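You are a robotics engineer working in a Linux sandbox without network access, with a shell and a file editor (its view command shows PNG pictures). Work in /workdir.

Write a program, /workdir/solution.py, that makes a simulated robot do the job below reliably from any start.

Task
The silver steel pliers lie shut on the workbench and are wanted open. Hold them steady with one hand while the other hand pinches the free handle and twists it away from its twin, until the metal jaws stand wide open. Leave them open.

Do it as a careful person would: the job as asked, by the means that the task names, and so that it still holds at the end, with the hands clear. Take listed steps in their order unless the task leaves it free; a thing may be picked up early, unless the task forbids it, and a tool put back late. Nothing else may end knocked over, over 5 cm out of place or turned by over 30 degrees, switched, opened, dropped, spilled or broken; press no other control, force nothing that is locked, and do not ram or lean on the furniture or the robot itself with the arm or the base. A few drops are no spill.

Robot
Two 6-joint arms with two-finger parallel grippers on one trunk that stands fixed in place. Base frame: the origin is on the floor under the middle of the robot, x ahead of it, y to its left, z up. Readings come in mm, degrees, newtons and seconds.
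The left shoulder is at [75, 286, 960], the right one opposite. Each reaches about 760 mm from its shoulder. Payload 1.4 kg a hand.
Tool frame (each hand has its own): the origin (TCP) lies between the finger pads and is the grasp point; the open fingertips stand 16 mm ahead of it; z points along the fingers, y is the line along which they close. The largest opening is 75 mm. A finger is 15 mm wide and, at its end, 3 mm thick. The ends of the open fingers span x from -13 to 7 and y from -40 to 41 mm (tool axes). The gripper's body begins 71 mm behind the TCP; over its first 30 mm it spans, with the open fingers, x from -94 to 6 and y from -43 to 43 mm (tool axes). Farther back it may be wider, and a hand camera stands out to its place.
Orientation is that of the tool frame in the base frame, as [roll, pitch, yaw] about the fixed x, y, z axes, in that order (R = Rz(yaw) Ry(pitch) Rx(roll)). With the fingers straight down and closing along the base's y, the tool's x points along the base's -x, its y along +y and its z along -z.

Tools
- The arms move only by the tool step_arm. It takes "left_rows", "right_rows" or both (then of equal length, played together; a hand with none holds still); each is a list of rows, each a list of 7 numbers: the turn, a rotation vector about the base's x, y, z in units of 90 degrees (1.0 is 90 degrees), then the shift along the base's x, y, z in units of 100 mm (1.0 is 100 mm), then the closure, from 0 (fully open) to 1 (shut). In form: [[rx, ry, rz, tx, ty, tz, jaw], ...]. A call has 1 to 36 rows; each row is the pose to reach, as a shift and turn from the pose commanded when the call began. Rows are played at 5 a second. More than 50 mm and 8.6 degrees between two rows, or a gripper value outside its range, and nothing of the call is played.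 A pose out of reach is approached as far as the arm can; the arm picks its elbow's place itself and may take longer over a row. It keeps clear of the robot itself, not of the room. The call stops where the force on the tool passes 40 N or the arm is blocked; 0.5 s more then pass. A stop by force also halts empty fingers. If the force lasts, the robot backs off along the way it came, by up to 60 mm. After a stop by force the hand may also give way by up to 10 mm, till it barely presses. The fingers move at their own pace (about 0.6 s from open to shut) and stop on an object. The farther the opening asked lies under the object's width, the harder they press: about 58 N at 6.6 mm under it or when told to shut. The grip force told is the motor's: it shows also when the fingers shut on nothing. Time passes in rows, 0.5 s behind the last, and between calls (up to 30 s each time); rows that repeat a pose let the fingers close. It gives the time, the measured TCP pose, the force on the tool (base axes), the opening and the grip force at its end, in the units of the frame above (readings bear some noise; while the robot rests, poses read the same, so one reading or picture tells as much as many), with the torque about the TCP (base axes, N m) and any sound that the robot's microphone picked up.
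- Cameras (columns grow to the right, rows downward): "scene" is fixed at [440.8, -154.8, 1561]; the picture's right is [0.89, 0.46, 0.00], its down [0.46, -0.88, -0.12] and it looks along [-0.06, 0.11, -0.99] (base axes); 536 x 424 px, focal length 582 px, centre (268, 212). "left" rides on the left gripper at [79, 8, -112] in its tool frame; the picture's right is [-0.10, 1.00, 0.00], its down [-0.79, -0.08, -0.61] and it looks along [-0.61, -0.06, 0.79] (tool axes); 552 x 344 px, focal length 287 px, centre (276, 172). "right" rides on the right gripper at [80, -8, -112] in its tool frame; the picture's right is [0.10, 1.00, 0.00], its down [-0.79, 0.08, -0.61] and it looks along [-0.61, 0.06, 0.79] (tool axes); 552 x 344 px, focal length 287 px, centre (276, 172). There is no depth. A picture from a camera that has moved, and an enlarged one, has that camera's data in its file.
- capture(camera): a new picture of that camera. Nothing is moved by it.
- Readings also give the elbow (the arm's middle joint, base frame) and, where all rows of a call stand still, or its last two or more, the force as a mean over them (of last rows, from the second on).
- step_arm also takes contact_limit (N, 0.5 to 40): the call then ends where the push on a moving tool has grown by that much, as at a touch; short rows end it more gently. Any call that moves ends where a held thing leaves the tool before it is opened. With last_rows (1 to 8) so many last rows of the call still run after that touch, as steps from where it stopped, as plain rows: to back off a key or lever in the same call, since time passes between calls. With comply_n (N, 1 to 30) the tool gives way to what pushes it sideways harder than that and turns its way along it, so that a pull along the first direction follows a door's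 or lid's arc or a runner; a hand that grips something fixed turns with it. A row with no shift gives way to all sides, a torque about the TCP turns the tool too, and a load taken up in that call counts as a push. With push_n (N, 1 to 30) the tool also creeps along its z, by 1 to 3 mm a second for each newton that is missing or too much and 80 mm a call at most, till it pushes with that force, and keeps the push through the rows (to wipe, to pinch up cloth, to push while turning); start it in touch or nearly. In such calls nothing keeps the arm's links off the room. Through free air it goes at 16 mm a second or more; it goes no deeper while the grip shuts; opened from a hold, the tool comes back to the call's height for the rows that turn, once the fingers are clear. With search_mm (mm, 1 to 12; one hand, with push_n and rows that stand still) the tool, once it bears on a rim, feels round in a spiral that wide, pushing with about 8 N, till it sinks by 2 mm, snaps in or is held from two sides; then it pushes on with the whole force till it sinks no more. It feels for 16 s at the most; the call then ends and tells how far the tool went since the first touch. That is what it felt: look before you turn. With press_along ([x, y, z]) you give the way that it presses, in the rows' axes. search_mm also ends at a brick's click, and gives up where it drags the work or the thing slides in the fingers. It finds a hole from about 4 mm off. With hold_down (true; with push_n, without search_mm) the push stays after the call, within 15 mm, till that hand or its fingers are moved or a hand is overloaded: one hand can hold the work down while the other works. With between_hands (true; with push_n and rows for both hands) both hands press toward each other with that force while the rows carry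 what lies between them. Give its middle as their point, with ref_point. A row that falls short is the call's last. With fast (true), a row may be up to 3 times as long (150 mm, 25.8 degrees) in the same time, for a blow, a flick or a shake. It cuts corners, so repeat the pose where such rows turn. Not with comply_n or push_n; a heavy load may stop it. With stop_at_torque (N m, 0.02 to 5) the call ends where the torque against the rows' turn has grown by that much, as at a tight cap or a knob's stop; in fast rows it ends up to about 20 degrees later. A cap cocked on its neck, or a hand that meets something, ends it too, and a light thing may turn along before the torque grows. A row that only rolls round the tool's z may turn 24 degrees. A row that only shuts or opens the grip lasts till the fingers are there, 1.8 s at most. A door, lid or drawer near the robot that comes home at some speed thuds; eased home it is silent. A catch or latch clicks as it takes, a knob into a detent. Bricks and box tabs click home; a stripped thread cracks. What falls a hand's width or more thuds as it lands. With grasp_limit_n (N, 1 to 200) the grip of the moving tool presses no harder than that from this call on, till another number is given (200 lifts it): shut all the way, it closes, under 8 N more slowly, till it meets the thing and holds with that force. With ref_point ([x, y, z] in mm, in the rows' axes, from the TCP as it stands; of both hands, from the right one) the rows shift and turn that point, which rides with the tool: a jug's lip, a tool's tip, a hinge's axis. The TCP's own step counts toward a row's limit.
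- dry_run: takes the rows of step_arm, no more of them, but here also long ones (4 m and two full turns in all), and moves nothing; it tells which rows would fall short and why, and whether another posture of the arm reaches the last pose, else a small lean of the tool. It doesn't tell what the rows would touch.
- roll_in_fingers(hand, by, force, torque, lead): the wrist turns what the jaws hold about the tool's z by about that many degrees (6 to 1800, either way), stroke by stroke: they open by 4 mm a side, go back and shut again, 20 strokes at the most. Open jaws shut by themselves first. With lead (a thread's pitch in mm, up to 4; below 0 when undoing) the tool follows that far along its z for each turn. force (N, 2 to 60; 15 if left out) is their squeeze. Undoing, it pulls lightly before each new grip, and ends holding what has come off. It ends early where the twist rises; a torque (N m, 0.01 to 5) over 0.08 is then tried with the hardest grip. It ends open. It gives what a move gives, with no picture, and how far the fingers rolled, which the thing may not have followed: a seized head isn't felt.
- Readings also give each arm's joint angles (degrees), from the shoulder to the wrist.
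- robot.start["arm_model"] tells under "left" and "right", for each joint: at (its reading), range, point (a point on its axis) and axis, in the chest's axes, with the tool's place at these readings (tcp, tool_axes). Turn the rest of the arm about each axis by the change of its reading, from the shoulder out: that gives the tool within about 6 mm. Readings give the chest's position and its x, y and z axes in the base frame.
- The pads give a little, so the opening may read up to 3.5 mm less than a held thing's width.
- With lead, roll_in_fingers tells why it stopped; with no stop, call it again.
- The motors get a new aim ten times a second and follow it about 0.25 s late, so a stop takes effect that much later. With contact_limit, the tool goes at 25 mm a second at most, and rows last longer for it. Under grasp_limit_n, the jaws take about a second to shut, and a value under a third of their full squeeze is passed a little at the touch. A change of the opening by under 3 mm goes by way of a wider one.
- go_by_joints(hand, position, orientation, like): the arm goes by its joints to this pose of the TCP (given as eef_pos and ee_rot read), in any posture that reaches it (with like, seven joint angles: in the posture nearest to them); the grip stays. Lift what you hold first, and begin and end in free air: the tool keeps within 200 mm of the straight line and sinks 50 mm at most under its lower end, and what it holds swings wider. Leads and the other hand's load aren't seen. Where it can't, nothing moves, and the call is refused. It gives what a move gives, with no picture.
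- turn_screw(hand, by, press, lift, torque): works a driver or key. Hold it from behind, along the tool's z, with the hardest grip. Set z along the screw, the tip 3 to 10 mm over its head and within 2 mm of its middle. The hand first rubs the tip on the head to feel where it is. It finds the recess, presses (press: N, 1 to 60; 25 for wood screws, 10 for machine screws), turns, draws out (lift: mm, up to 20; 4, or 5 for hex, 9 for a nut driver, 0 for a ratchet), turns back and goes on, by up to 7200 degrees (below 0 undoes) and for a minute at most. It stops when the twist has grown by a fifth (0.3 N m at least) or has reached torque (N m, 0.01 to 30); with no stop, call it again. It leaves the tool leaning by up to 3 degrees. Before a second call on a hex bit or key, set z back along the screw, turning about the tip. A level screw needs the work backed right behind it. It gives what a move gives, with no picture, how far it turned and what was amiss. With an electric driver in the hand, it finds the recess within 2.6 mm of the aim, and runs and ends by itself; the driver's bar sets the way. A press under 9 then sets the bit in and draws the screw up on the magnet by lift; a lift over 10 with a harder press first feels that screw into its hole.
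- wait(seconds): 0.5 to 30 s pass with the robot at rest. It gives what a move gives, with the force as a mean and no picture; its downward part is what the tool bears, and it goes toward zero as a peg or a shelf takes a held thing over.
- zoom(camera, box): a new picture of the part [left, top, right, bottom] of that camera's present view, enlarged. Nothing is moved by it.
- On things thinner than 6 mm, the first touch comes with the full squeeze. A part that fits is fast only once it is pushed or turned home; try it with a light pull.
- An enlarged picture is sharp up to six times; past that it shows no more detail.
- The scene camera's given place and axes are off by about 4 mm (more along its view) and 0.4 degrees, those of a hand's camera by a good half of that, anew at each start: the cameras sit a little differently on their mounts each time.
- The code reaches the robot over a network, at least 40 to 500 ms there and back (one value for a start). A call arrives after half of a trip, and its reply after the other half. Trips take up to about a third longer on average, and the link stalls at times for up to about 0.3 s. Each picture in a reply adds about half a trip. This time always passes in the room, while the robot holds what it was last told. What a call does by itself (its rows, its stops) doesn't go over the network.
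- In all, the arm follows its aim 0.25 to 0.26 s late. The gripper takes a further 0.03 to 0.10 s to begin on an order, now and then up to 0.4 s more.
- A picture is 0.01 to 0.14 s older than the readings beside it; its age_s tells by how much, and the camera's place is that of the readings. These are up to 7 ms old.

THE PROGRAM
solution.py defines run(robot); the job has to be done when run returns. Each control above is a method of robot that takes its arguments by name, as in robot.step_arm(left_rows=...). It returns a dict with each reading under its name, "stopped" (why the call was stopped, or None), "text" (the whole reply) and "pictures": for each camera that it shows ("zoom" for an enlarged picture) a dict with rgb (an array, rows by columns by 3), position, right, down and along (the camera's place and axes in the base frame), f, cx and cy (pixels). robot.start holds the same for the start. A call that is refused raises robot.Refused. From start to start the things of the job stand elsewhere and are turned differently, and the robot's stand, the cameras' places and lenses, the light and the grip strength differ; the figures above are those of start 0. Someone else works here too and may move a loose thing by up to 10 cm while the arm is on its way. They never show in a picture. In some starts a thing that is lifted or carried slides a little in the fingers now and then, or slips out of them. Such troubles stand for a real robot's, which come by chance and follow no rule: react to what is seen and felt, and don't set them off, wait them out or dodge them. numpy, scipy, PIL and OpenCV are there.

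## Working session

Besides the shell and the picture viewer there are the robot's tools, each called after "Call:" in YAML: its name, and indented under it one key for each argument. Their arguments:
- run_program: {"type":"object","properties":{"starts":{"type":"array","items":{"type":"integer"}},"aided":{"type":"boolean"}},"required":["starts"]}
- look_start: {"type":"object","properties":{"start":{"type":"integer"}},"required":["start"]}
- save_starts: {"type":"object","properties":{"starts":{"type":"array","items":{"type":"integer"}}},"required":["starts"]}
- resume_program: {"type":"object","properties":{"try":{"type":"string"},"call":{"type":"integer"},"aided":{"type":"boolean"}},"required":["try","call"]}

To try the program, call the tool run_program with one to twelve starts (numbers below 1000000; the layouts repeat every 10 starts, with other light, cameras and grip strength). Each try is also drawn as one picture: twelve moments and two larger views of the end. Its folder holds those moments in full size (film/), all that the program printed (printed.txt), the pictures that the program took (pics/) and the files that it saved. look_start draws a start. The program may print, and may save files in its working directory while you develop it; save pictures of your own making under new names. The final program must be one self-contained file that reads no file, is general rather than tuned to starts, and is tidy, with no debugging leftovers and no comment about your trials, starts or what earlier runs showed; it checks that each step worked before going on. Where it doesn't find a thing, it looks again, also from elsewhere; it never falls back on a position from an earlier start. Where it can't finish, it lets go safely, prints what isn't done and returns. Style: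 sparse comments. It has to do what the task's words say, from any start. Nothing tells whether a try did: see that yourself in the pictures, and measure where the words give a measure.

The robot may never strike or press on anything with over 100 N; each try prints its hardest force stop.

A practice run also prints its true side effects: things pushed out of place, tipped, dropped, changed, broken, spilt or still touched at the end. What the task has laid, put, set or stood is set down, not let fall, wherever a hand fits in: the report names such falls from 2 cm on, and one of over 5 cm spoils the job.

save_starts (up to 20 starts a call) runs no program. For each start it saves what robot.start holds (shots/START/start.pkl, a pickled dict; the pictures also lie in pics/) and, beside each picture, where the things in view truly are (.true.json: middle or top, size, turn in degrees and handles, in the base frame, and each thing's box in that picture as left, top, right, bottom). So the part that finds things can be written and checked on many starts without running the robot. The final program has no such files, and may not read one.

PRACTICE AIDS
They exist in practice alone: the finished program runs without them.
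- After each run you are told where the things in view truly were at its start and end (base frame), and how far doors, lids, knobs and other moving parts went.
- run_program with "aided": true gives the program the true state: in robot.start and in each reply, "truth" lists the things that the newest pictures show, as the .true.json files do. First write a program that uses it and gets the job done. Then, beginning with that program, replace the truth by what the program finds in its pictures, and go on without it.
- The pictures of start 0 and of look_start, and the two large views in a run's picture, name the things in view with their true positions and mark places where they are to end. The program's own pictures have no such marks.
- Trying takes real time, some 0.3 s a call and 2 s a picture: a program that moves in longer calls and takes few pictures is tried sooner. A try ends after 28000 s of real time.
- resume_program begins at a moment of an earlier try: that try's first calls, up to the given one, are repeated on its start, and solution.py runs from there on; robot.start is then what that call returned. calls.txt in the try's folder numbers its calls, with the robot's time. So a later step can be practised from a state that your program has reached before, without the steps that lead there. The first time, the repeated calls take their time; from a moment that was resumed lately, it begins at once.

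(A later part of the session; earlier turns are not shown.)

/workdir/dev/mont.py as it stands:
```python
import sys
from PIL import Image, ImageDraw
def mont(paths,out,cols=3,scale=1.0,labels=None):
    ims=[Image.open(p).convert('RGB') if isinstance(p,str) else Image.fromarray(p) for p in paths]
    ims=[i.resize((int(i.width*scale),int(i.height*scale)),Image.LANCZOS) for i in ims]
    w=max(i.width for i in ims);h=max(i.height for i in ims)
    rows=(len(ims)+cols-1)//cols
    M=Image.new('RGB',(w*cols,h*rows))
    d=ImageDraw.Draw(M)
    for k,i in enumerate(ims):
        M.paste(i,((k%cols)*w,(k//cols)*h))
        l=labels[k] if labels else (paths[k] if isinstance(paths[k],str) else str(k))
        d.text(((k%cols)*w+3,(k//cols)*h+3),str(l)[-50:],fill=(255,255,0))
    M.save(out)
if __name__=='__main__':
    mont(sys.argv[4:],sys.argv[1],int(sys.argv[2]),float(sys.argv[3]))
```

```bash
cd /workdir; cat > solution.py <<'E'
import numpy as np, pickle
def proj(c,p):
    d=np.array(p,float)-c['position']
    z=d@c['along']
    return np.array([c['cx']+c['f']*(d@c['right'])/z,c['cy']+c['f']*(d@c['down'])/z])
def run(robot):
    print(robot.start.keys())
    print(dir(robot))
    print(robot.start['truth'])
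    tr=robot.start['truth']
    if isinstance(tr,dict): tr=tr.get('things',tr)
    T={t['name']:t for t in tr}
    c=robot.start['pictures']['scene']
    u=proj(c,T['steel pliers']['centre'])
    r=robot.zoom(camera='scene',box=[int(u[0]-55),int(u[1]-45),int(u[0]+55),int(u[1]+45)])
    print(r['text']); print({k:(v if k!='rgb' else v.shape) for k,v in r['pictures']['zoom'].items()})
    r=robot.zoom(camera='scene',box=[int(u[0]-50),int(u[1]-50),int(u[0]+50),int(u[1]+50)])
    print(r['text']); print({k:(v if k!='rgb' else v.shape) for k,v in r['pictures']['zoom'].items()})
    r=robot.zoom(camera='scene',box=[0,0,268,212])
    print(r['text']); print({k:(v if k!='rgb' else v.shape) for k,v in r['pictures']['zoom'].items()})
    r=robot.capture(camera='left')
    print(r.keys(),r['text'])
    r=robot.step_arm(left_rows=[[0,0,0,0,0,0,1]]*5)
    print(r.keys(),r['text'],r['pictures'].keys())
    r=robot.dry_run(left_rows=[[0,0,0,1,0,0,1],[0,0,0,8,0,0,1]])
    print(r)
E
```

```text
(no output)
```

Call:
run_program:
  starts: [0]
  aided: true

```text
start 0: the program ran to its end; ended at 5 s after 6 calls; force stops 0; side effects: none; picture: runs/003_start0/film.png
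truly, at the start (base frame, mm): steel pliers middle [516.0, -96.0, 724.0], turned -81.0 degrees; pliers handle middle [509.0, -85.0, 725.0], turned to 0.0 degrees (shut 0.0, open 36.0); extension cord middle [482.0, 282.0, 673.0]
truly, at the end (base frame, mm): steel pliers middle [516.0, -96.0, 724.0], turned -81.0 degrees; pliers handle middle [509.0, -85.0, 725.0], turned to 0.0 degrees (shut 0.0, open 36.0); extension cord middle [482.0, 282.0, 673.0]
truly, parts that move: pliers handle turns from 0 (shut) to 36 (open) degrees: 0 at the start, 0 to 0 on the way, 0 at the end
nd cy of its own
{'position': array([ 440.8, -154.8, 1561. ]), 'right': array([0.8884, 0.4591, 0.    ]), 'down': array([ 0.4555, -0.8814, -0.125 ]), 'along': array([-0.0574,  0.1111, -0.9922]), 'f': 1164.9, 'cx': 536.0, 'cy': 424.0, 'age_s': 0.092, 'rgb': (424, 536, 3)}
dict_keys(['stopped', 'text', 'taken', 'truth', 'pictures']) taken
dict_keys(['stopped', 'text', 'time', 'left_eef_pos', 'left_ee_rot', 'left_ft_force', 'left_mean force', 'left_torque', 'left_width', 'left_finger_force', 'left_joint angles', 'left_elbow', 'right_eef_pos', 'right_ee_rot', 'right_ft_force', 'right_mean force', 'right_torque', 'right_width', 'right_finger_force', 'right_joint angles', 'right_elbow', "left joints allow a turn about the tool's z of", 'chest position', 'chest axes', 'truth', 'pictures']) time: 4.8
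left_eef_pos: [263.4, 75.7, 987.5]
left_ee_rot: [179.8, 0.4, 179.8]
left_ft_force: [-0.2, -0.6, -0.4]
left_mean force: [0.0, 0.14, 0.0]
left_torque: [0.0, -0.01, 0.02]
left_width: 0.0
left_finger_force: 41.2
left_joint angles: [42.5, 13.4, 0.0, 87.8, 78.7, 90.4, 42.3]
left_elbow: [120.0, 245.0, 1216.9]
right_eef_pos: [317.7, -234.4, 957.2]
right_ee_rot: [179.5, 0.3, 179.8]
right_ft_force: [0.4, -0.5, 0.1]
right_mean force: [0.29, -0.06, 0.1]
right_torque: [-0.01, 0.02, 0.02]
right_width: 75.0
right_finger_force: 0.1
right_joint angles: [12.0, 7.8, 0.0, 101.4, 70.4, 89.5, 12.1]
right_elbow: [113.8, -288.1, 1222.1]
left joints allow a turn about the tool's z of: [170.0, -70.0]
chest position: [-0.0, -0.1, 959.9]
chest axes: [[1.0, 0.0, 0.0], [0.0, 1.0, 0.0], [0.0, 0.0, 1.0]] dict_keys([])
{'stopped': None, 'text': 'left hand would fall short: row 2 (row 2: joint 4 at its end (1 is at the shoulder); short by 689.0 mm and 0.0 degrees; no clear posture reaches the last pose from here)', 'left hand would fall short': 'row 2 (row 2: joint 4 at its end (1 is at the shoulder); short by 689.0 mm and 0.0 degrees; no clear posture reaches the last pose from here)', 'truth': [{'name': 'steel pliers', 'centre': [516.0, -96.0, 724.0], 'size': [109.0, 73.0, 8.0], 'yaw': -81.0, 'tilt': 0, 'foot_top_z': [720.0, 728.0]}, {'name': 'pliers handle', 'centre': [509.0, -85.0, 725.0], 'moves': 'turns', 'axis': [0.0, 0.0, -1.0], 'pivot': [527.0, -61.0, 724.0], 'now': 0.0, 'shut_open': [0.0, 36.0]}, {'name': 'extension cord', 'centre': [482.0, 282.0, 673.0], 'corners': [[663.0, 238.0, 727.0], [393.0, 321.0, 557.0], [393.0, 264.0, 567.0], [679.0, 168.0, 727.0]], 'top_z': 727.0}], 'pictures': {}}
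```

```bash
cd /workdir; ls -R runs/003_start0; cat runs/003_start0/printed.txt | head -20 | cut -c1-900; cat runs/003_start0/calls.txt
```

```text
runs/003_start0:
calls.txt
film
film.png
pics
printed.txt
solution.py

runs/003_start0/film:
00_0s.png
01_0s.png
02_0s.png
03_5s.png
04_5s.png
05_5s.png
06_5s.png
07_5s.png
08_5s.png
09_5s.png
10_5s.png
11_5s.png

runs/003_start0/pics:
000_left.json
000_left.png
000_right.json
000_right.png
000_scene.json
000_scene.png
001_zoom.json
001_zoom.png
002_zoom.json
002_zoom.png
003_zoom.json
003_zoom.png
004_left.json
004_left.png
dict_keys(['stopped', 'text', 'time', 'left_eef_pos', 'left_ee_rot', 'left_ft_force', 'left_torque', 'left_width', 'left_finger_force', 'left_joint angles', 'left_elbow', 'right_eef_pos', 'right_ee_rot', 'right_ft_force', 'right_torque', 'right_width', 'right_finger_force', 'right_joint angles', 'right_elbow', 'chest position', 'chest axes', 'truth', 'pictures', 'arm_model'])
['Refused', '__class__', '__delattr__', '__dict__', '__dir__', '__doc__', '__eq__', '__firstlineno__', '__format__', '__ge__', '__getattr__', '__getattribute__', '__getstate__', '__gt__', '__hash__', '__init__', '__init_subclass__', '__le__', '__lt__', '__module__', '__ne__', '__new__', '__reduce__', '__reduce_ex__', '__repr__', '__setattr__', '__sizeof__', '__static_attributes__', '__str__', '__subclasshook__', '__weakref__', '_answer', '_n', 'start']
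[{'name': 'steel pliers', 'centre': [516.0, -96.0, 724.0], 'size': [109.0, 73.0, 8.0], 'yaw': -81.0, 'tilt': 0, 'foot_top_z': [720.0, 728.0]}, {'name': 'pliers handle', 'centre': [509.0, -85.0, 725.0], 'moves': 'turns', 'axis': [0.0, 0.0, -1.0], 'pivot': [527.0, -61.0, 724.0], 'now': 0.0, 'shut_open': [0.0, 36.0]}, {'name': 'extension cord', 'centre': [482.0, 282.0, 673.0], 'corners': [[663.0, 238.0, 727.0], [393.0, 321.0, 557.0], [393.0, 264.0, 567.0], [679.0, 168.0, 727.0]], 'top_z': 727.0}]
4.71 times; it has an f, cx and cy of its own
{'position': array([ 440.8, -154.8, 1561. ]), 'right': array([0.8884, 0.4591, 0.    ]), 'down': array([ 0.4555, -0.8814, -0.125 ]), 'along': array([-0.0574,  0.1111, -0.9922]), 'f': 2744.1, 'cx': -38.2, 'cy': -70.7, 'age_s': 0.079, 'rgb': (424, 536, 3)}
4.24 times; it has an f, cx and cy of its own
{'position': array([ 440.8, -154.8, 1561. ]), 'right': array([0.8884, 0.4591, 0.    ]), 'down': array([ 0.4555, -0.8814, -0.125 ]), 'along': array([-0.0574,  0.1111, -0.9922]), 'f': 2469.7, 'cx': -7.6, 'cy': -42.4, 'age_s': 0.069, 'rgb': (424, 536, 3)}
2.00 times; it has an f, cx and cy of its own
{'position': array([ 440.8, -154.8, 1561. ]), 'right': array([0.8884, 0.4591, 0.    ]), 'down': array([ 0.4555, -0.8814, -0.125 ]), 'along': array([-0.0574,  0.1111, -0.9922]), 'f': 1164.9, 'cx': 536.0, 'cy': 424.0, 'age_s': 0.092, 'rgb': (424, 536, 3)}
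dict_keys(['stopped', 'text', 'taken', 'truth', 'pictures']) taken
dict_keys(['stopped', 'text', 'time', 'left_eef_pos', 'left_ee_rot', 'left_ft_force', 'left_mean force', 'left_torque', 'left_width', 'left_finger_force', 'left_joint angles', 'left_elbow', 'right_eef_pos', 'right_ee_rot', 'right_ft_force', 'right_mean force', 'right_torque', 'right_width', 'right_finger_force', 'right_joint angles', 'right_elbow', "left joints allow a turn about the tool's z of", 'chest position', 'chest axes', 'truth', 'pictures']) time: 4.8
left_eef_pos: [263.4, 75.7, 987.5]
left_ee_rot: [179.8, 0.4, 179.8]
left_ft_force: [-0.2, -0.6, -0.4]
left_mean force: [0.0, 0.14, 0.0]
left_torque: [0.0, -0.01, 0.02]
left_width: 0.0
left_finger_force: 41.2
left_joint angles: [42.5, 13.4, 0.0, 87.8, 78.7, 90.4, 42.3]
left_elbow: [120.0, 245.0, 1216.9]
1 0.2 s zoom
2 0.9 s zoom
3 1.6 s zoom
4 2.2 s capture
5 4.8 s step_arm
6 5.2 s dry_run
```

View /workdir/runs/003_start0/film.png

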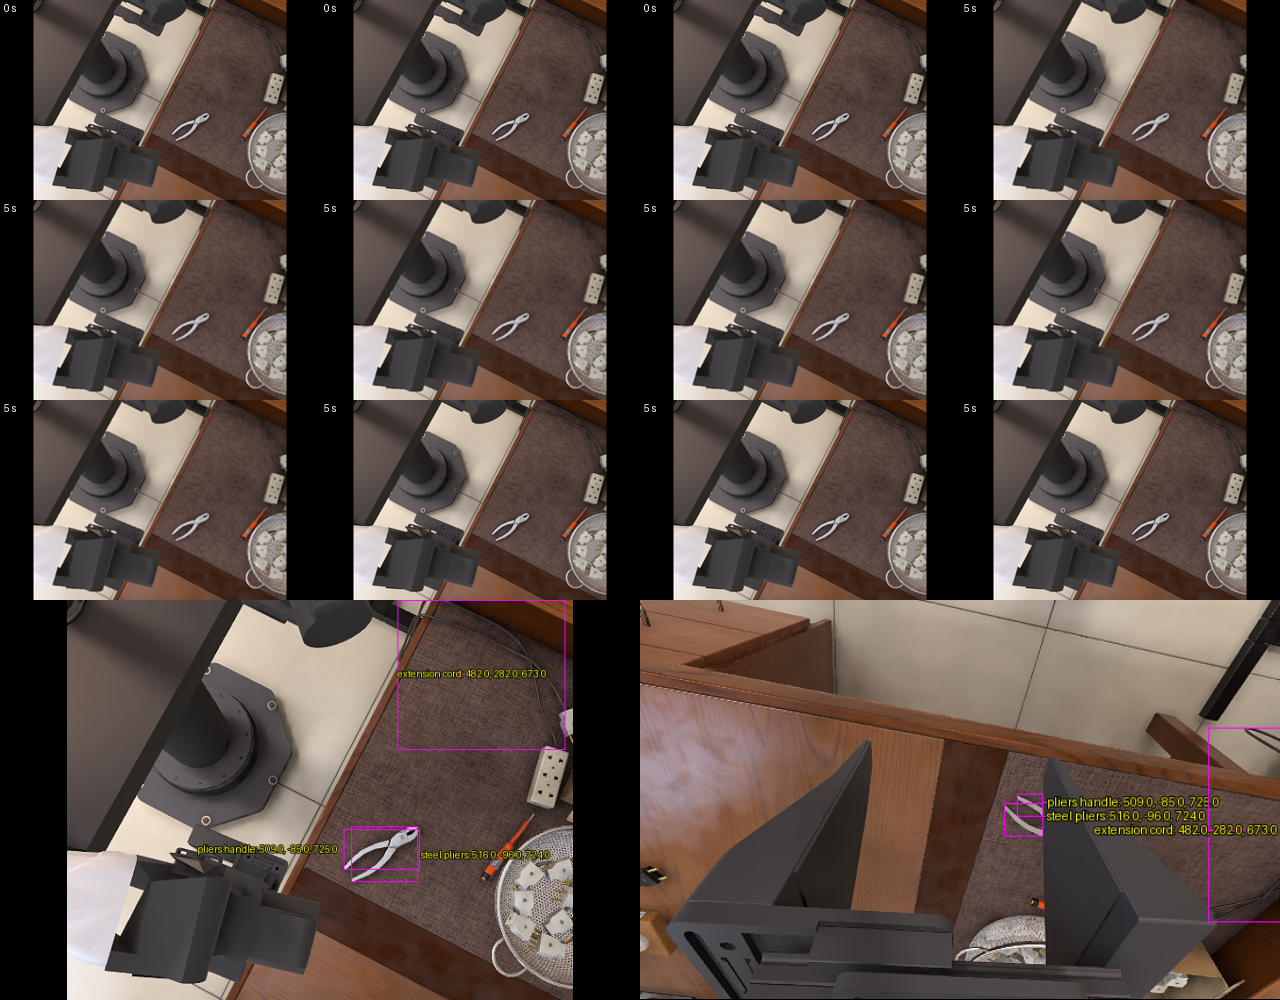

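```bash
cd /workdir; python3 -c "
from PIL import Image
Image.open('runs/003_start0/pics/001_zoom.png').resize((1072,848),Image.BICUBIC).save('dev/c.png')"
```

```text
(no output)
```

View /workdir/dev/c.png

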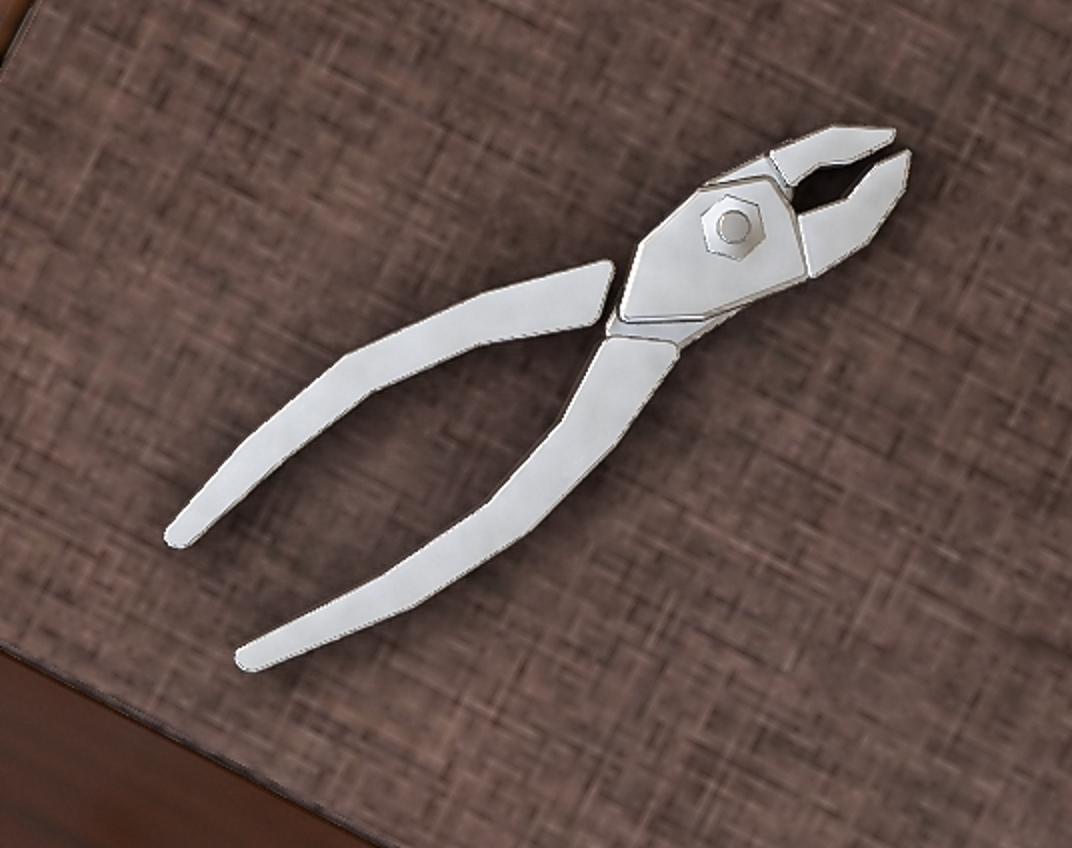

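```bash
cd /workdir; cat > dev/am.py <<'E'
import pickle,numpy as np
from scipy.spatial.transform import Rotation as Rot
np.set_printoptions(precision=1,suppress=True,linewidth=150)
def fkm(m,q):
    R=np.eye(3);t=np.zeros(3);pts=[];axs=[]
    for j in range(7):
        a=np.array(m['axis'][j]);p=np.array(m['point'][j])
        pts.append(R@p+t);axs.append(R@a)
        if np.linalg.norm(a)<.5: continue
        Rj=Rot.from_rotvec(a/np.linalg.norm(a)*np.radians(q[j]-m['at'][j])).as_matrix()
        t=t+R@(p-Rj@p);R=R@Rj
    return R@np.array(m['tcp'])+t,R@np.array(m['tool_axes']).T,np.array(pts),np.array(axs)
if __name__=='__main__':
  for s in [0,1,5,11]:
    d=pickle.load(open(f'shots/{s}/start.pkl','rb'))
    for h in ['left','right']:
        m=d['arm_model'][h]
        p,R,P,A=fkm(m,[0,0,0,90,0,90,0])
        print(s,h,p,R.round(3).tolist(),m['range']);print(P.T);print(A.T)
        print({k:np.round(v,3).tolist() for k,v in dict(pos=Rot.from_euler('xyz',d[h+'_ee_rot'],degrees=True).as_matrix().T@(d['pictures'][h]['position']-d[h+'_eef_pos']),al=Rot.from_euler('xyz',d[h+'_ee_rot'],degrees=True).as_matrix().T@(d['pictures'][h]['along'])).items()})
E
python3 dev/am.py | head -70; python3 - <<'E'
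import pickle,json,numpy as np
for i in range(20):
    d=pickle.load(open(f'/workdir/shots/{i}/start.pkl','rb'))
    print(i,[(k,v['f'],v['cx'],v['cy']) for k,v in d['pictures'].items()])
E
```

```text
0 left [565.3 300.  280.1] [[0.0, -0.0, 1.0], [0.0, 1.0, -0.0], [-1.0, 0.0, 0.0]] [[-148.0, 173.0], [-88.0, 118.0], [0.0, 0.0], [2.0, 175.0], [-88.0, 88.0], [2.0, 178.0], [-118.0, 118.0]]
[[ 60.   80.   80.   80.  325.  399.  434.3]
 [300.  300.  300.  299.9 300.  300.  300. ]
 [-40.9   0.    0.  264.  324.  363.5 324.1]]
[[ 0.  0.  0.  0.  0. -0. -1.]
 [ 0.  1.  0.  1.  1.  0.  0.]
 [-1.  0.  0.  0.  0.  1. -0.]]
{'pos': [79.641, 7.312, -112.434], 'al': [-0.609, -0.06, 0.791]}
0 right [ 565.3 -300.1  279.9] [[0.0, -0.0, 1.0], [-0.0, 1.0, 0.0], [-1.0, 0.0, 0.0]] [[-148.0, 173.0], [-88.0, 118.0], [0.0, 0.0], [2.0, 175.0], [-88.0, 88.0], [2.0, 178.0], [-118.0, 118.0]]
[[  60.    80.    80.    80.   325.   398.9  434.3]
 [-300.  -300.  -300.  -300.  -300.  -300.  -300. ]
 [ -40.9    0.     0.   264.   324.   363.5  324. ]]
[[ 0.  0.  0.  0.  0.  0.  1.]
 [ 0.  1.  0.  1.  1. -0.  0.]
 [ 1.  0.  0. -0.  0. -1.  0.]]
{'pos': [78.597, -8.057, -112.488], 'al': [-0.61, 0.06, 0.79]}
1 left [565.3 300.  279.9] [[-0.0, -0.0, 1.0], [-0.0, 1.0, 0.0], [-1.0, -0.0, -0.0]] [[-148.0, 173.0], [-88.0, 118.0], [0.0, 0.0], [2.0, 175.0], [-88.0, 88.0], [2.0, 178.0], [-118.0, 118.0]]
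[[ 60.   80.   80.   80.  325.  399.  434.3]
 [300.  300.  300.  300.  300.  300.1 300. ]
 [-40.9   0.    0.  264.  323.9 363.4 323.9]]
[[ 0. -0.  0. -0. -0.  0. -1.]
 [ 0.  1.  0.  1.  1.  0. -0.]
 [-1.  0.  0.  0. -0.  1.  0.]]
{'pos': [80.011, 7.777, -112.218], 'al': [-0.609, -0.061, 0.791]}
1 right [ 565.3 -299.9  279.9] [[-0.0, 0.0, 1.0], [0.0, 1.0, -0.0], [-1.0, 0.0, -0.0]] [[-148.0, 173.0], [-88.0, 118.0], [0.0, 0.0], [2.0, 175.0], [-88.0, 88.0], [2.0, 178.0], [-118.0, 118.0]]
[[  60.    80.    80.    80.   325.   399.   434.3]
 [-300.  -300.  -300.  -300.  -299.9 -300.  -300. ]
 [ -40.9    0.     0.   264.   324.   363.4  323.9]]
[[ 0. -0.  0. -0. -0. -0.  1.]
 [ 0.  1.  0.  1.  1. -0. -0.]
 [ 1.  0.  0.  0.  0. -1. -0.]]
{'pos': [80.713, -8.683, -112.356], 'al': [-0.61, 0.058, 0.79]}
5 left [565.3 300.  280.1] [[0.0, -0.0, 1.0], [-0.0, 1.0, 0.0], [-1.0, -0.0, 0.0]] [[-148.0, 173.0], [-88.0, 118.0], [0.0, 0.0], [2.0, 175.0], [-88.0, 88.0], [2.0, 178.0], [-118.0, 118.0]]
[[ 60.   80.   80.   80.  325.  399.  434.3]
 [300.  300.  300.  299.9 300.  300.  300. ]
 [-40.9   0.    0.  264.  324.1 363.6 324. ]]
[[ 0.  0.  0.  0.  0. -0. -1.]
 [ 0.  1.  0.  1.  1.  0. -0.]
 [-1.  0.  0. -0. -0.  1. -0.]]
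{'pos': [80.222, 7.6, -112.404], 'al': [-0.609, -0.059, 0.791]}
5 right [ 565.3 -300.   280. ] [[0.0, 0.0, 1.0], [0.0, 1.0, -0.0], [-1.0, 0.0, 0.0]] [[-148.0, 173.0], [-88.0, 118.0], [0.0, 0.0], [2.0, 175.0], [-88.0, 88.0], [2.0, 178.0], [-118.0, 118.0]]
[[  60.    80.    80.    80.   325.   399.   434.3]
 [-300.  -299.9 -299.9 -300.  -300.  -300.  -300. ]
 [ -40.9    0.     0.   264.   324.   363.5  324. ]]
[[ 0. -0.  0. -0. -0.  0.  1.]
 [ 0.  1.  0.  1.  1.  0. -0.]
 [ 1.  0.  0.  0.  0. -1.  0.]]
{'pos': [79.604, -8.611, -112.486], 'al': [-0.609, 0.062, 0.791]}
11 left [565.3 300.  280. ] [[0.0, -0.0, 1.0], [0.0, 1.0, 0.0], [-1.0, 0.0, 0.0]] [[-148.0, 173.0], [-88.0, 118.0], [0.0, 0.0], [2.0, 175.0], [-88.0, 88.0], [2.0, 178.0], [-118.0, 118.0]]
[[ 60.   80.   80.   80.  324.9 399.  434.3]
 [300.  300.  300.  299.9 299.9 300.  300. ]
 [-40.9   0.    0.  263.9 324.  363.6 324. ]]
[[ 0. -0.  0. -0. -0. -0. -1.]
 [ 0.  1.  0.  1.  1. -0. -0.]
 [-1.  0.  0.  0.  0.  1. -0.]]
{'pos': [79.572, 7.057, -112.565], 'al': [-0.611, -0.061, 0.79]}
11 right [ 565.4 -300.   279.8] [[-0.0, -0.0, 1.0], [0.0, 1.0, 0.0], [-1.0, 0.0, -0.0]] [[-148.0, 173.0], [-88.0, 118.0], [0.0, 0.0], [2.0, 175.0], [-88.0, 88.0], [2.0, 178.0], [-118.0, 118.0]]
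[[  60.    80.    80.    80.   325.1  399.   434.4]
 [-300.  -300.  -300.  -300.  -300.  -300.  -300. ]
 [ -40.9    0.     0.   264.   323.9  363.4  323.9]]
[[ 0.  0.  0.  0.  0. -0.  1.]
 [ 0.  1.  0.  1.  1.  0.  0.]
 [ 1.  0.  0. -0. -0. -1. -0.]]
{'pos': [78.717, -8.483, -112.695], 'al': [-0.61, 0.058, 0.79]}
0 [('scene', 582.5, 268.0, 212.0), ('right', 286.9, 276.0, 172.0), ('left', 286.9, 276.0, 172.0)]
1 [('scene', 582.5, 268.0, 212.0), ('right', 286.9, 276.0, 172.0), ('left', 286.9, 276.0, 172.0)]
2 [('scene', 582.5, 268.0, 212.0), ('right', 286.9, 276.0, 172.0), ('left', 286.9, 276.0, 172.0)]
3 [('scene', 582.5, 268.0, 212.0), ('right', 286.9, 276.0, 172.0), ('left', 286.9, 276.0, 172.0)]
4 [('scene', 582.5, 268.0, 212.0), ('right', 286.9, 276.0, 172.0), ('left', 286.9, 276.0, 172.0)]
5 [('scene', 582.5, 268.0, 212.0), ('right', 286.9, 276.0, 172.0), ('left', 286.9, 276.0, 172.0)]
6 [('scene', 582.5, 268.0, 212.0), ('right', 286.9, 276.0, 172.0), ('left', 286.9, 276.0, 172.0)]
7 [('scene', 582.5, 268.0, 212.0), ('right', 286.9, 276.0, 172.0), ('left', 286.9, 276.0, 172.0)]
8 [('scene', 582.5, 268.0, 212.0), ('right', 286.9, 276.0, 172.0), ('left', 286.9, 276.0, 172.0)]
9 [('scene', 582.5, 268.0, 212.0), ('right', 286.9, 276.0, 172.0), ('left', 286.9, 276.0, 172.0)]
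10 [('scene', 582.5, 268.0, 212.0), ('right', 286.9, 276.0, 172.0), ('left', 286.9, 276.0, 172.0)]
11 [('scene', 582.5, 268.0, 212.0), ('right', 286.9, 276.0, 172.0), ('left', 286.9, 276.0, 172.0)]
12 [('scene', 582.5, 268.0, 212.0), ('right', 286.9, 276.0, 172.0), ('left', 286.9, 276.0, 172.0)]
13 [('scene', 582.5, 268.0, 212.0), ('right', 286.9, 276.0, 172.0), ('left', 286.9, 276.0, 172.0)]
14 [('scene', 582.5, 268.0, 212.0), ('right', 286.9, 276.0, 172.0), ('left', 286.9, 276.0, 172.0)]
15 [('scene', 582.5, 268.0, 212.0), ('right', 286.9, 276.0, 172.0), ('left', 286.9, 276.0, 172.0)]
16 [('scene', 582.5, 268.0, 212.0), ('right', 286.9, 276.0, 172.0), ('left', 286.9, 276.0, 172.0)]
17 [('scene', 582.5, 268.0, 212.0), ('right', 286.9, 276.0, 172.0), ('left', 286.9, 276.0, 172.0)]
18 [('scene', 582.5, 268.0, 212.0), ('right', 286.9, 276.0, 172.0), ('left', 286.9, 276.0, 172.0)]
19 [('scene', 582.5, 268.0, 212.0), ('right', 286.9, 276.0, 172.0), ('left', 286.9, 276.0, 172.0)]
```

```bash
cd /workdir; python3 dev/mont.py dev/m.png 3 1.15 shots/{0,1,2}/pics/000_left.png shots/{0,1,2}/pics/000_right.png shots/{5,8,11}/pics/000_left.png
```

```text
(no output)
```

View /workdir/dev/m.png

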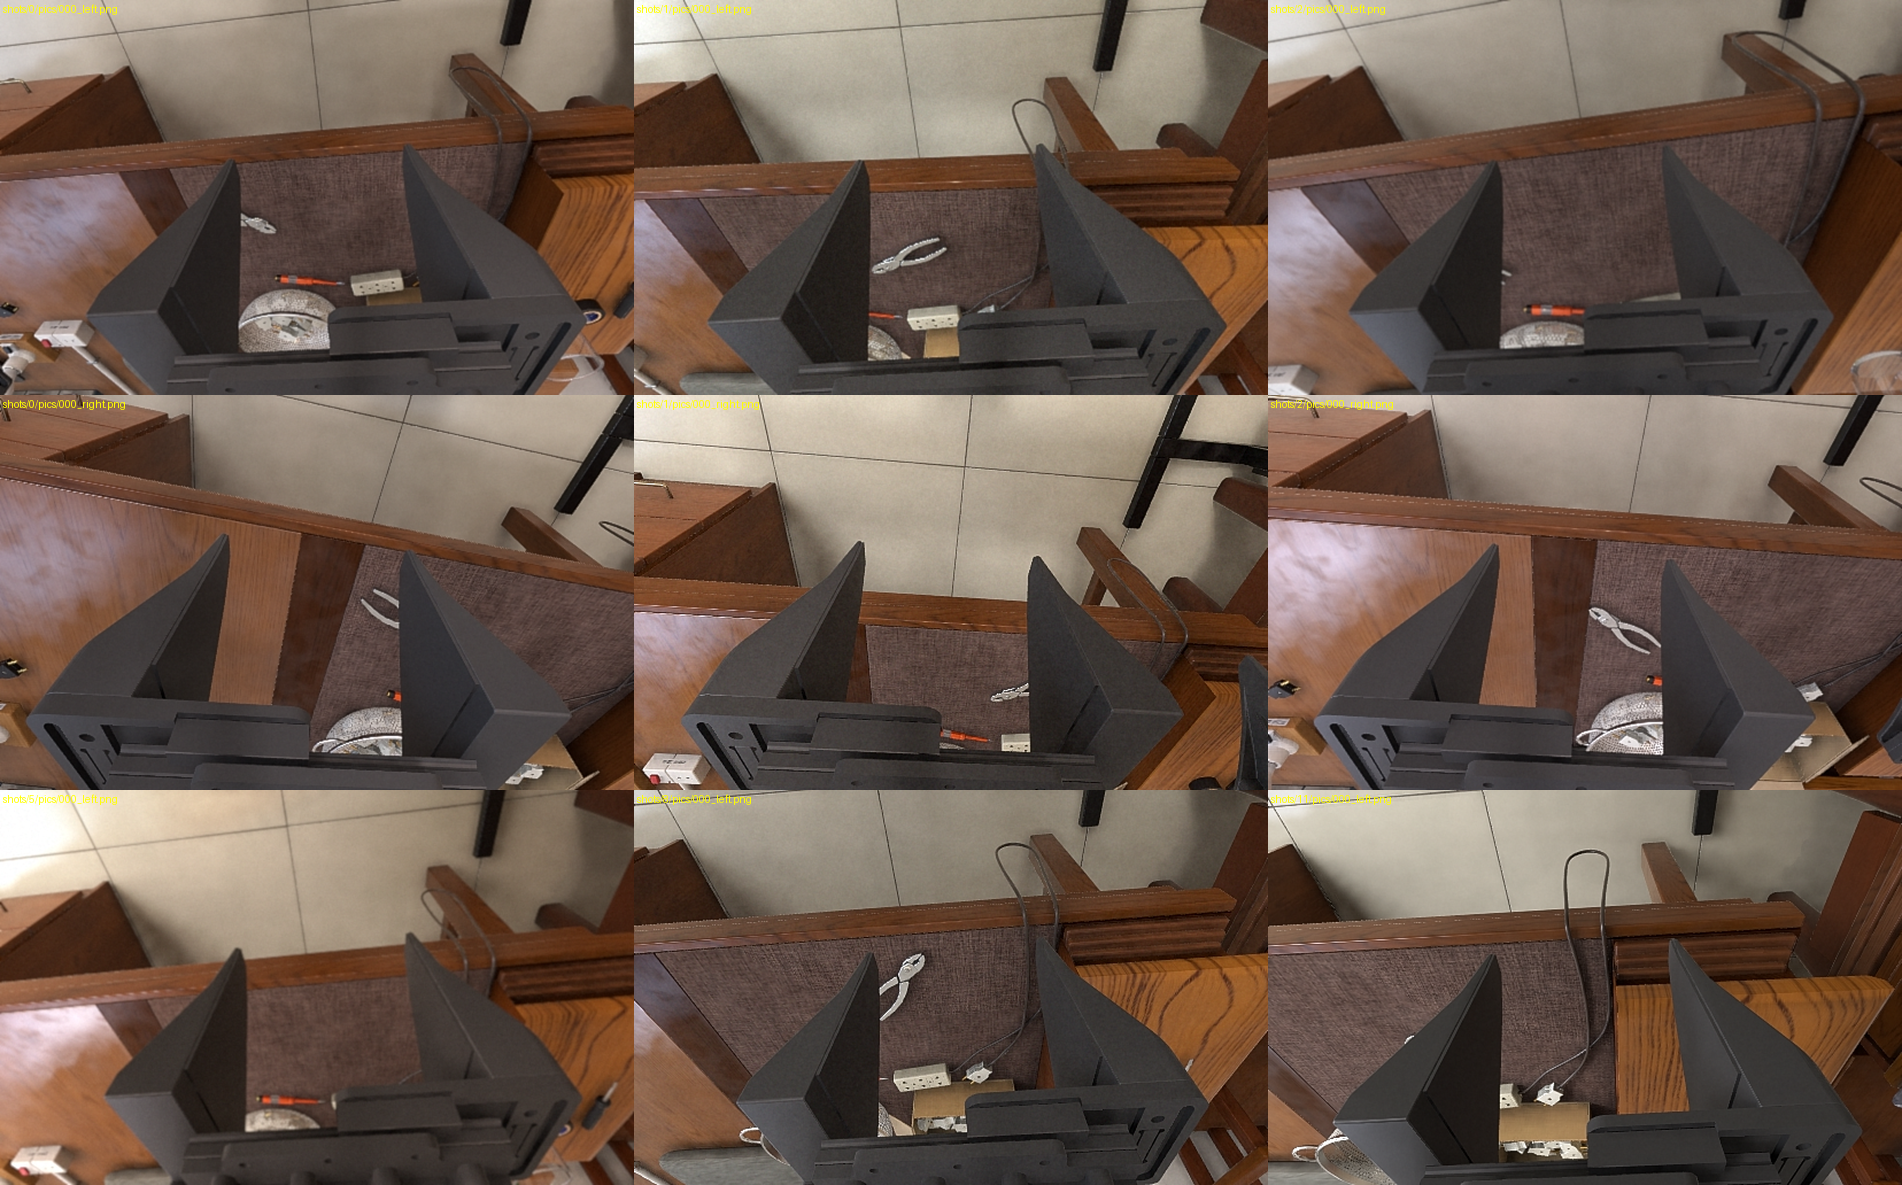

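```bash
cd /workdir; cat > dev/base.py <<'E'
import pickle, time
import cv2
import numpy as np
from scipy.spatial.transform import Rotation as Rot
np.set_printoptions(precision=1,suppress=True,linewidth=170)
HANDS=('left','right')
def rotv(v): return Rot.from_rotvec(v).as_matrix()
def rx(a): return rotv([np.radians(a),0,0])
def ry(a): return rotv([0,np.radians(a),0])
def rz(a): return rotv([0,0,np.radians(a)])
def logr(R): return Rot.from_matrix(R).as_rotvec()
DOWN=np.diag([-1.,1,-1])
def proj(c,p):
    d=np.array(p,float)-c['position']
    z=d@c['along']
    return np.stack([c['cx']+c['f']*(d@c['right'])/z,c['cy']+c['f']*(d@c['down'])/z],-1)
def truth(r):
    return {t['name']:t for t in r['truth']}
def ik(hand,p,R):
    """joint angles (j1,j2,j4,j5,j6,j7) and elbow, j5 point, wrist centre"""
    s=1 if hand=='left' else -1
    x,z=R[...,0],R[...,2]
    W=p-166.3*z-44*x
    d=W-np.array([60,300*s,960])
    az=np.arctan2(d[...,1],d[...,0])
    e=np.stack([np.cos(az),np.sin(az),0*az],-1); n=np.stack([-np.sin(az),np.cos(az),0*az],-1)
    ze,zn,zz=(z*e).sum(-1),(z*n).sum(-1),z[...,2]
    pitch=np.arctan2(-zz,ze)
    r=np.hypot(d[...,0],d[...,1])-20-74*np.cos(pitch); h=d[...,2]+74*np.sin(pitch)
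    L=np.hypot(r,h); a,b=264.,252.24
    A=np.arccos(np.clip((a*a+L*L-b*b)/(2*a*L),-1,1)); B=np.arccos(np.clip((a*a+b*b-L*L)/(2*a*b),-1,1))
    q2=np.pi/2-np.arctan2(h,r)-A
    q4=np.pi-B+np.radians(13.76)
    q5=pitch-(q2+q4-np.pi/2)
    up=np.stack([np.sin(pitch)*e[...,0],np.sin(pitch)*e[...,1],np.cos(pitch)],-1)
    q6=np.pi/2+np.arcsin(np.clip(zn,-1,1))*s
    q7=np.arctan2((np.cross(-up,x)*z).sum(-1),(-up*x).sum(-1))*(-s)
    return np.degrees(np.stack([-s*az,q2,q4,q5,q6,q7],-1)),L
class Bot:
    def __init__(s,robot):
        s.r=robot; s.last=robot.start; s.log=[]
        s.cmd={h:s.pose(h) for h in HANDS}; s.jaw={h:1-robot.start[h+'_width']/75 for h in HANDS}
    def pose(s,h):
        return np.array(s.last[h+'_eef_pos'],float),Rot.from_euler('xyz',s.last[h+'_ee_rot'],degrees=True).as_matrix()
    def move(s,goals,step=30,turn=7,hold=1,**kw):
        n=1
        for h,(p,R,j) in goals.items():
            p0,R0=s.cmd[h]
            n=max(n,int(np.ceil(np.linalg.norm(p-p0)/step)),int(np.ceil(np.degrees(np.linalg.norm(logr(R@R0.T)))/turn)))
        parts=int(np.ceil(n/(36-hold))); m=int(np.ceil(n/parts))
        for k in range(parts):
            rows={};new={}
            for h,(p,R,j) in goals.items():
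                p0,R0=s.cmd[h]; f=1/(parts-k)
                w=logr(R@R0.T)*f; t=(p-p0)*f
                j=s.jaw[h] if j is None else j
                s.jaw[h]=j
                rows[h+'_rows']=[[*map(float,w*a/(np.pi/2)),*map(float,t*a/100),float(np.clip(j,0,1))] for a in [min(1,(i+1)/m) for i in range(m+hold)]]
                new[h]=(p0+t,rotv(w)@R0)
            s.last=s.r.step_arm(**rows,**kw); s.cmd.update(new)
            if s.last['stopped']:
                print('STOP',s.last['stopped']); break
        return s.last
    def show(s,h,tag=''):
        p,R=s.pose(h);pc,Rc=s.cmd[h]
        print(tag,h,'t',s.last['time'],'p',p,'err',p-pc,np.degrees(logr(R@Rc.T)),'F',s.last[h+'_ft_force'],'w',s.last[h+'_width'],s.last[h+'_finger_force'],'q',s.last[h+'_joint angles'])
    def pic(s,cam,box=None,tag=''):
        c=s.r.capture(camera=cam)['pictures'][cam] if box is None else s.r.zoom(camera=cam,box=[int(round(b)) for b in box])['pictures']['zoom']
        s.log.append(dict(cam=cam,tag=tag,pic=c,state={k:v for k,v in s.last.items() if k not in('pictures','text')}))
        return c
    def save(s): pickle.dump(s.log,open('log.pkl','wb'))
E
cat > dev/t_ik.py <<'E'
import sys; sys.path.insert(0,'dev')
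from base import *; from am import fkm
d=pickle.load(open('shots/0/start.pkl','rb'))
for h in HANDS:
  for q in ([10,20,0,80,30,120,40],[-30,50,0,40,-30,30,-100]):
    p,R,_,_=fkm(d['arm_model'][h],q); print(q,ik(h,p+[0,0,960],R))
E
python3 dev/t_ik.py
```

```text
[10, 20, 0, 80, 30, 120, 40] (array([ 10.,  20.,  80.,  30., 120.,  40.]), np.float64(432.42281284537364))
[-30, 50, 0, 40, -30, 30, -100] (array([ -30. ,   50. ,   40.1,  -30. ,   30. , -100. ]), np.float64(502.6889960570928))
[10, 20, 0, 80, 30, 120, 40] (array([ 10.,  20.,  80.,  30., 120.,  40.]), np.float64(432.376926797841))
[-30, 50, 0, 40, -30, 30, -100] (array([ -30.,   50.,   40.,  -30.,   30., -100.]), np.float64(502.81675803161676))
```

```bash
cd /workdir; cat > dev/e1.py <<'E'
def run(robot):
    b=Bot(robot); sc=robot.start['pictures']['scene']
    b.move({'left':(np.array([263,280,990.]),DOWN,None)})
    b.show('left')
    H=ry(-90)@DOWN
    p7=np.array([560,-120,1100.])
    def box(p,w):
        u=proj(sc,p); return [u[0]-w,u[1]-w*.79,u[0]+w,u[1]+w*.79]
    for roll in (0,90,-90):
        R=H@rz(roll); p=p7+44*R[:,0]
        print(ik('right',p,R))
        b.move({'right':(p,R,0)},hold=3); b.show('right')
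        for w in (75,25,7):
            b.move({'right':(p,R,1-w/75)},hold=5); b.show('right')
            b.pic('scene',tag=f'{roll} {w}')
            if w!=75: b.pic('scene',box(p-45*R[:,2]-20*R[:,0],110),tag=f'{roll} {w} z')
            if w==7: b.pic('scene',box(p,45),tag=f'{roll} {w} zz')
    b.save()
E
cat dev/base.py dev/e1.py > solution.py
```

```text
(no output)
```

Call:
run_program:
  starts: [0]
  aided: true

```text
start 0: the program ran to its end; ended at 50 s after 31 calls; force stops 0; side effects: none; picture: runs/004_start0/film.png
truly, at the start (base frame, mm): steel pliers middle [516.0, -96.0, 724.0], turned -81.0 degrees; pliers handle middle [509.0, -85.0, 725.0], turned to 0.0 degrees (shut 0.0, open 36.0); extension cord middle [482.0, 282.0, 673.0]
truly, at the end (base frame, mm): steel pliers middle [516.0, -96.0, 724.0], turned -81.0 degrees; pliers handle middle [509.0, -85.0, 725.0], turned to 0.0 degrees (shut 0.0, open 36.0); extension cord middle [482.0, 282.0, 673.0]; white plug middle [747.0, -100.0, 737.0], turned 85.0 degrees; white plug middle [722.0, -21.0, 740.0], turned 161.0 degrees; orange tester screwdriver middle [680.0, 1.0, 726.0], turned -12.0 degrees; white plug middle [728.0, -59.0, 733.0], turned -151.0 degrees; steel colander middle [775.0, -44.0, 763.0], turned -117.0 degrees; white plug middle [784.0, -108.0, 737.0], turned -82.0 degrees; white plug middle [793.0, -63.0, 733.0], turned 150.0 degrees; white plug middle [787.0, -28.0, 743.0], turned -72.0 degrees; white plug middle [765.0, 7.0, 734.0], turned 137.0 degrees; white plug middle [824.0, -70.0, 747.0], turned -21.0 degrees
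truly, parts that move: pliers handle turns from 0 (shut) to 36 (open) degrees: 0 at the start, 0 to 0 on the way, 0 at the end; right box flap turns from 0 (shut) to 212 (open) degrees: 212 at the start, 212 to 212 on the way, 212 at the end
 left t 2.3 p [265.2 280.6 989.9] err [ 2.2  0.6 -0.1] [ 0.5 -0.3  0.1] F [4.0, -1.2, 2.5] w 75.0 0.0 q [4.7, -5.1, 0.0, 107.1, 77.7, 90.5, 4.9]
(array([ 28.3,  13.5, 117.8, -41.3, 118.3,   0. ]), np.float64(317.66531150711904))
 right t 6.5 p [ 559.  -121.9 1056.1] err [-1.  -1.9  0.1] [-0.   0.4  0. ] F [-2.2, -1.8, 0.3] w 75.0 0.1 q [28.2, 13.0, 0.0, 118.0, -40.6, 118.2, 0.2]
 right t 8.8 p [ 559.  -121.7 1056.1] err [-1.  -1.7  0.1] [-0.   0.4 -0. ] F [-2.4, 0.1, 0.4] w 75.0 0.1 q [28.2, 13.0, 0.0, 118.0, -40.6, 118.2, 0.2]
 right t 11.7 p [ 559.5 -121.2 1057.7] err [-0.5 -1.2  1.7] [0.1 0.  0.1] F [-1.4, -1.4, 0.7] w 25.1 0.2 q [28.2, 13.1, 0.0, 117.9, -41.0, 118.2, 0.2]
 right t 15.2 p [ 559.6 -121.1 1057.8] err [-0.4 -1.1  1.8] [ 0.2 -0.   0.1] F [-2.4, -2.6, -0.2] w 6.0 0.1 q [28.2, 13.1, 0.0, 117.9, -41.0, 118.2, 0.2]
(array([ 28.3,  13.5, 117.8, -41.3, 118.3,  90. ]), np.float64(317.66531150711904))
 right t 21.2 p [ 559.1  -78.  1105.1] err [-0.9 -2.   5.1] [ 0.  -0.4 -0. ] F [-1.4, -1.1, 0.7] w 74.5 0.0 q [28.1, 12.8, 0.0, 117.9, -41.1, 118.1, 89.8]
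 right t 23.4 p [ 559.1  -77.9 1105. ] err [-0.9 -1.9  5. ] [ 0.  -0.4 -0. ] F [-0.4, -1.0, 0.0] w 74.5 0.1 q [28.1, 12.8, 0.0, 117.9, -41.1, 118.1, 89.8]
 right t 26.7 p [ 559.3  -77.6 1105.7] err [-0.7 -1.6  5.7] [ 0.2 -0.7  0.1] F [0.3, -1.5, 1.3] w 25.1 0.0 q [28.2, 13.0, 0.0, 117.9, -41.7, 118.1, 89.8]
 right t 30.2 p [ 559.3  -77.5 1105.4] err [-0.7 -1.5  5.4] [ 0.1 -0.7  0.1] F [-0.5, -0.7, 0.8] w 6.3 0.0 q [28.2, 13.0, 0.0, 117.9, -41.7, 118.1, 89.8]
(array([ 28.3,  13.5, 117.8, -41.3, 118.3, -90. ]), np.float64(317.66531150711904))
 right t 38.9 p [ 558.9 -163.  1105.4] err [-1.1  1.   5.4] [ 0.4 -0.4 -0.1] F [-0.7, 1.6, 2.4] w 75.0 0.1 q [28.6, 13.0, 0.0, 117.4, -40.8, 118.7, -89.8]
 right t 41.0 p [ 558.9 -163.1 1105.2] err [-1.1  0.9  5.2] [ 0.4 -0.4 -0.1] F [0.1, 0.0, 2.5] w 75.0 0.1 q [28.6, 13.0, 0.0, 117.4, -40.8, 118.7, -89.8]
 right t 44.1 p [ 559.  -163.6 1104.8] err [-1.   0.4  4.8] [ 0.4 -0.3 -0.2] F [-1.2, -0.4, 1.2] w 24.8 0.0 q [28.6, 13.1, 0.0, 117.4, -40.8, 118.8, -89.8]
 right t 47.6 p [ 559.  -163.6 1104.7] err [-1.   0.4  4.7] [ 0.4 -0.3 -0.2] F [-0.5, -0.3, 0.2] w 7.6 0.1 q [28.6, 13.1, 0.0, 117.4, -40.8, 118.8, -89.8]
```

```bash
cd /workdir; ls runs/004_start0 runs/004_start0/pics | head -50; python3 - <<'E'
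import sys,pickle; sys.path.insert(0,'dev')
from mont import mont
L=pickle.load(open('runs/004_start0/log.pkl','rb'))
L=[l for l in L if l['tag'].split()[1]!='25']
mont([l['pic']['rgb'] for l in L],'dev/m.png',4,0.93,[l['tag'] for l in L])
E
```

```text
runs/004_start0:
calls.txt
film
film.png
log.pkl
pics
printed.txt
solution.py

runs/004_start0/pics:
000_left.json
000_left.png
000_right.json
000_right.png
000_scene.json
000_scene.png
005_scene.json
005_scene.png
007_scene.json
007_scene.png
008_zoom.json
008_zoom.png
010_scene.json
010_scene.png
011_zoom.json
011_zoom.png
012_zoom.json
012_zoom.png
016_scene.json
016_scene.png
018_scene.json
018_scene.png
019_zoom.json
019_zoom.png
021_scene.json
021_scene.png
022_zoom.json
022_zoom.png
023_zoom.json
023_zoom.png
027_scene.json
027_scene.png
029_scene.json
029_scene.png
030_zoom.json
030_zoom.png
032_scene.json
032_scene.png
033_zoom.json
033_zoom.png
```

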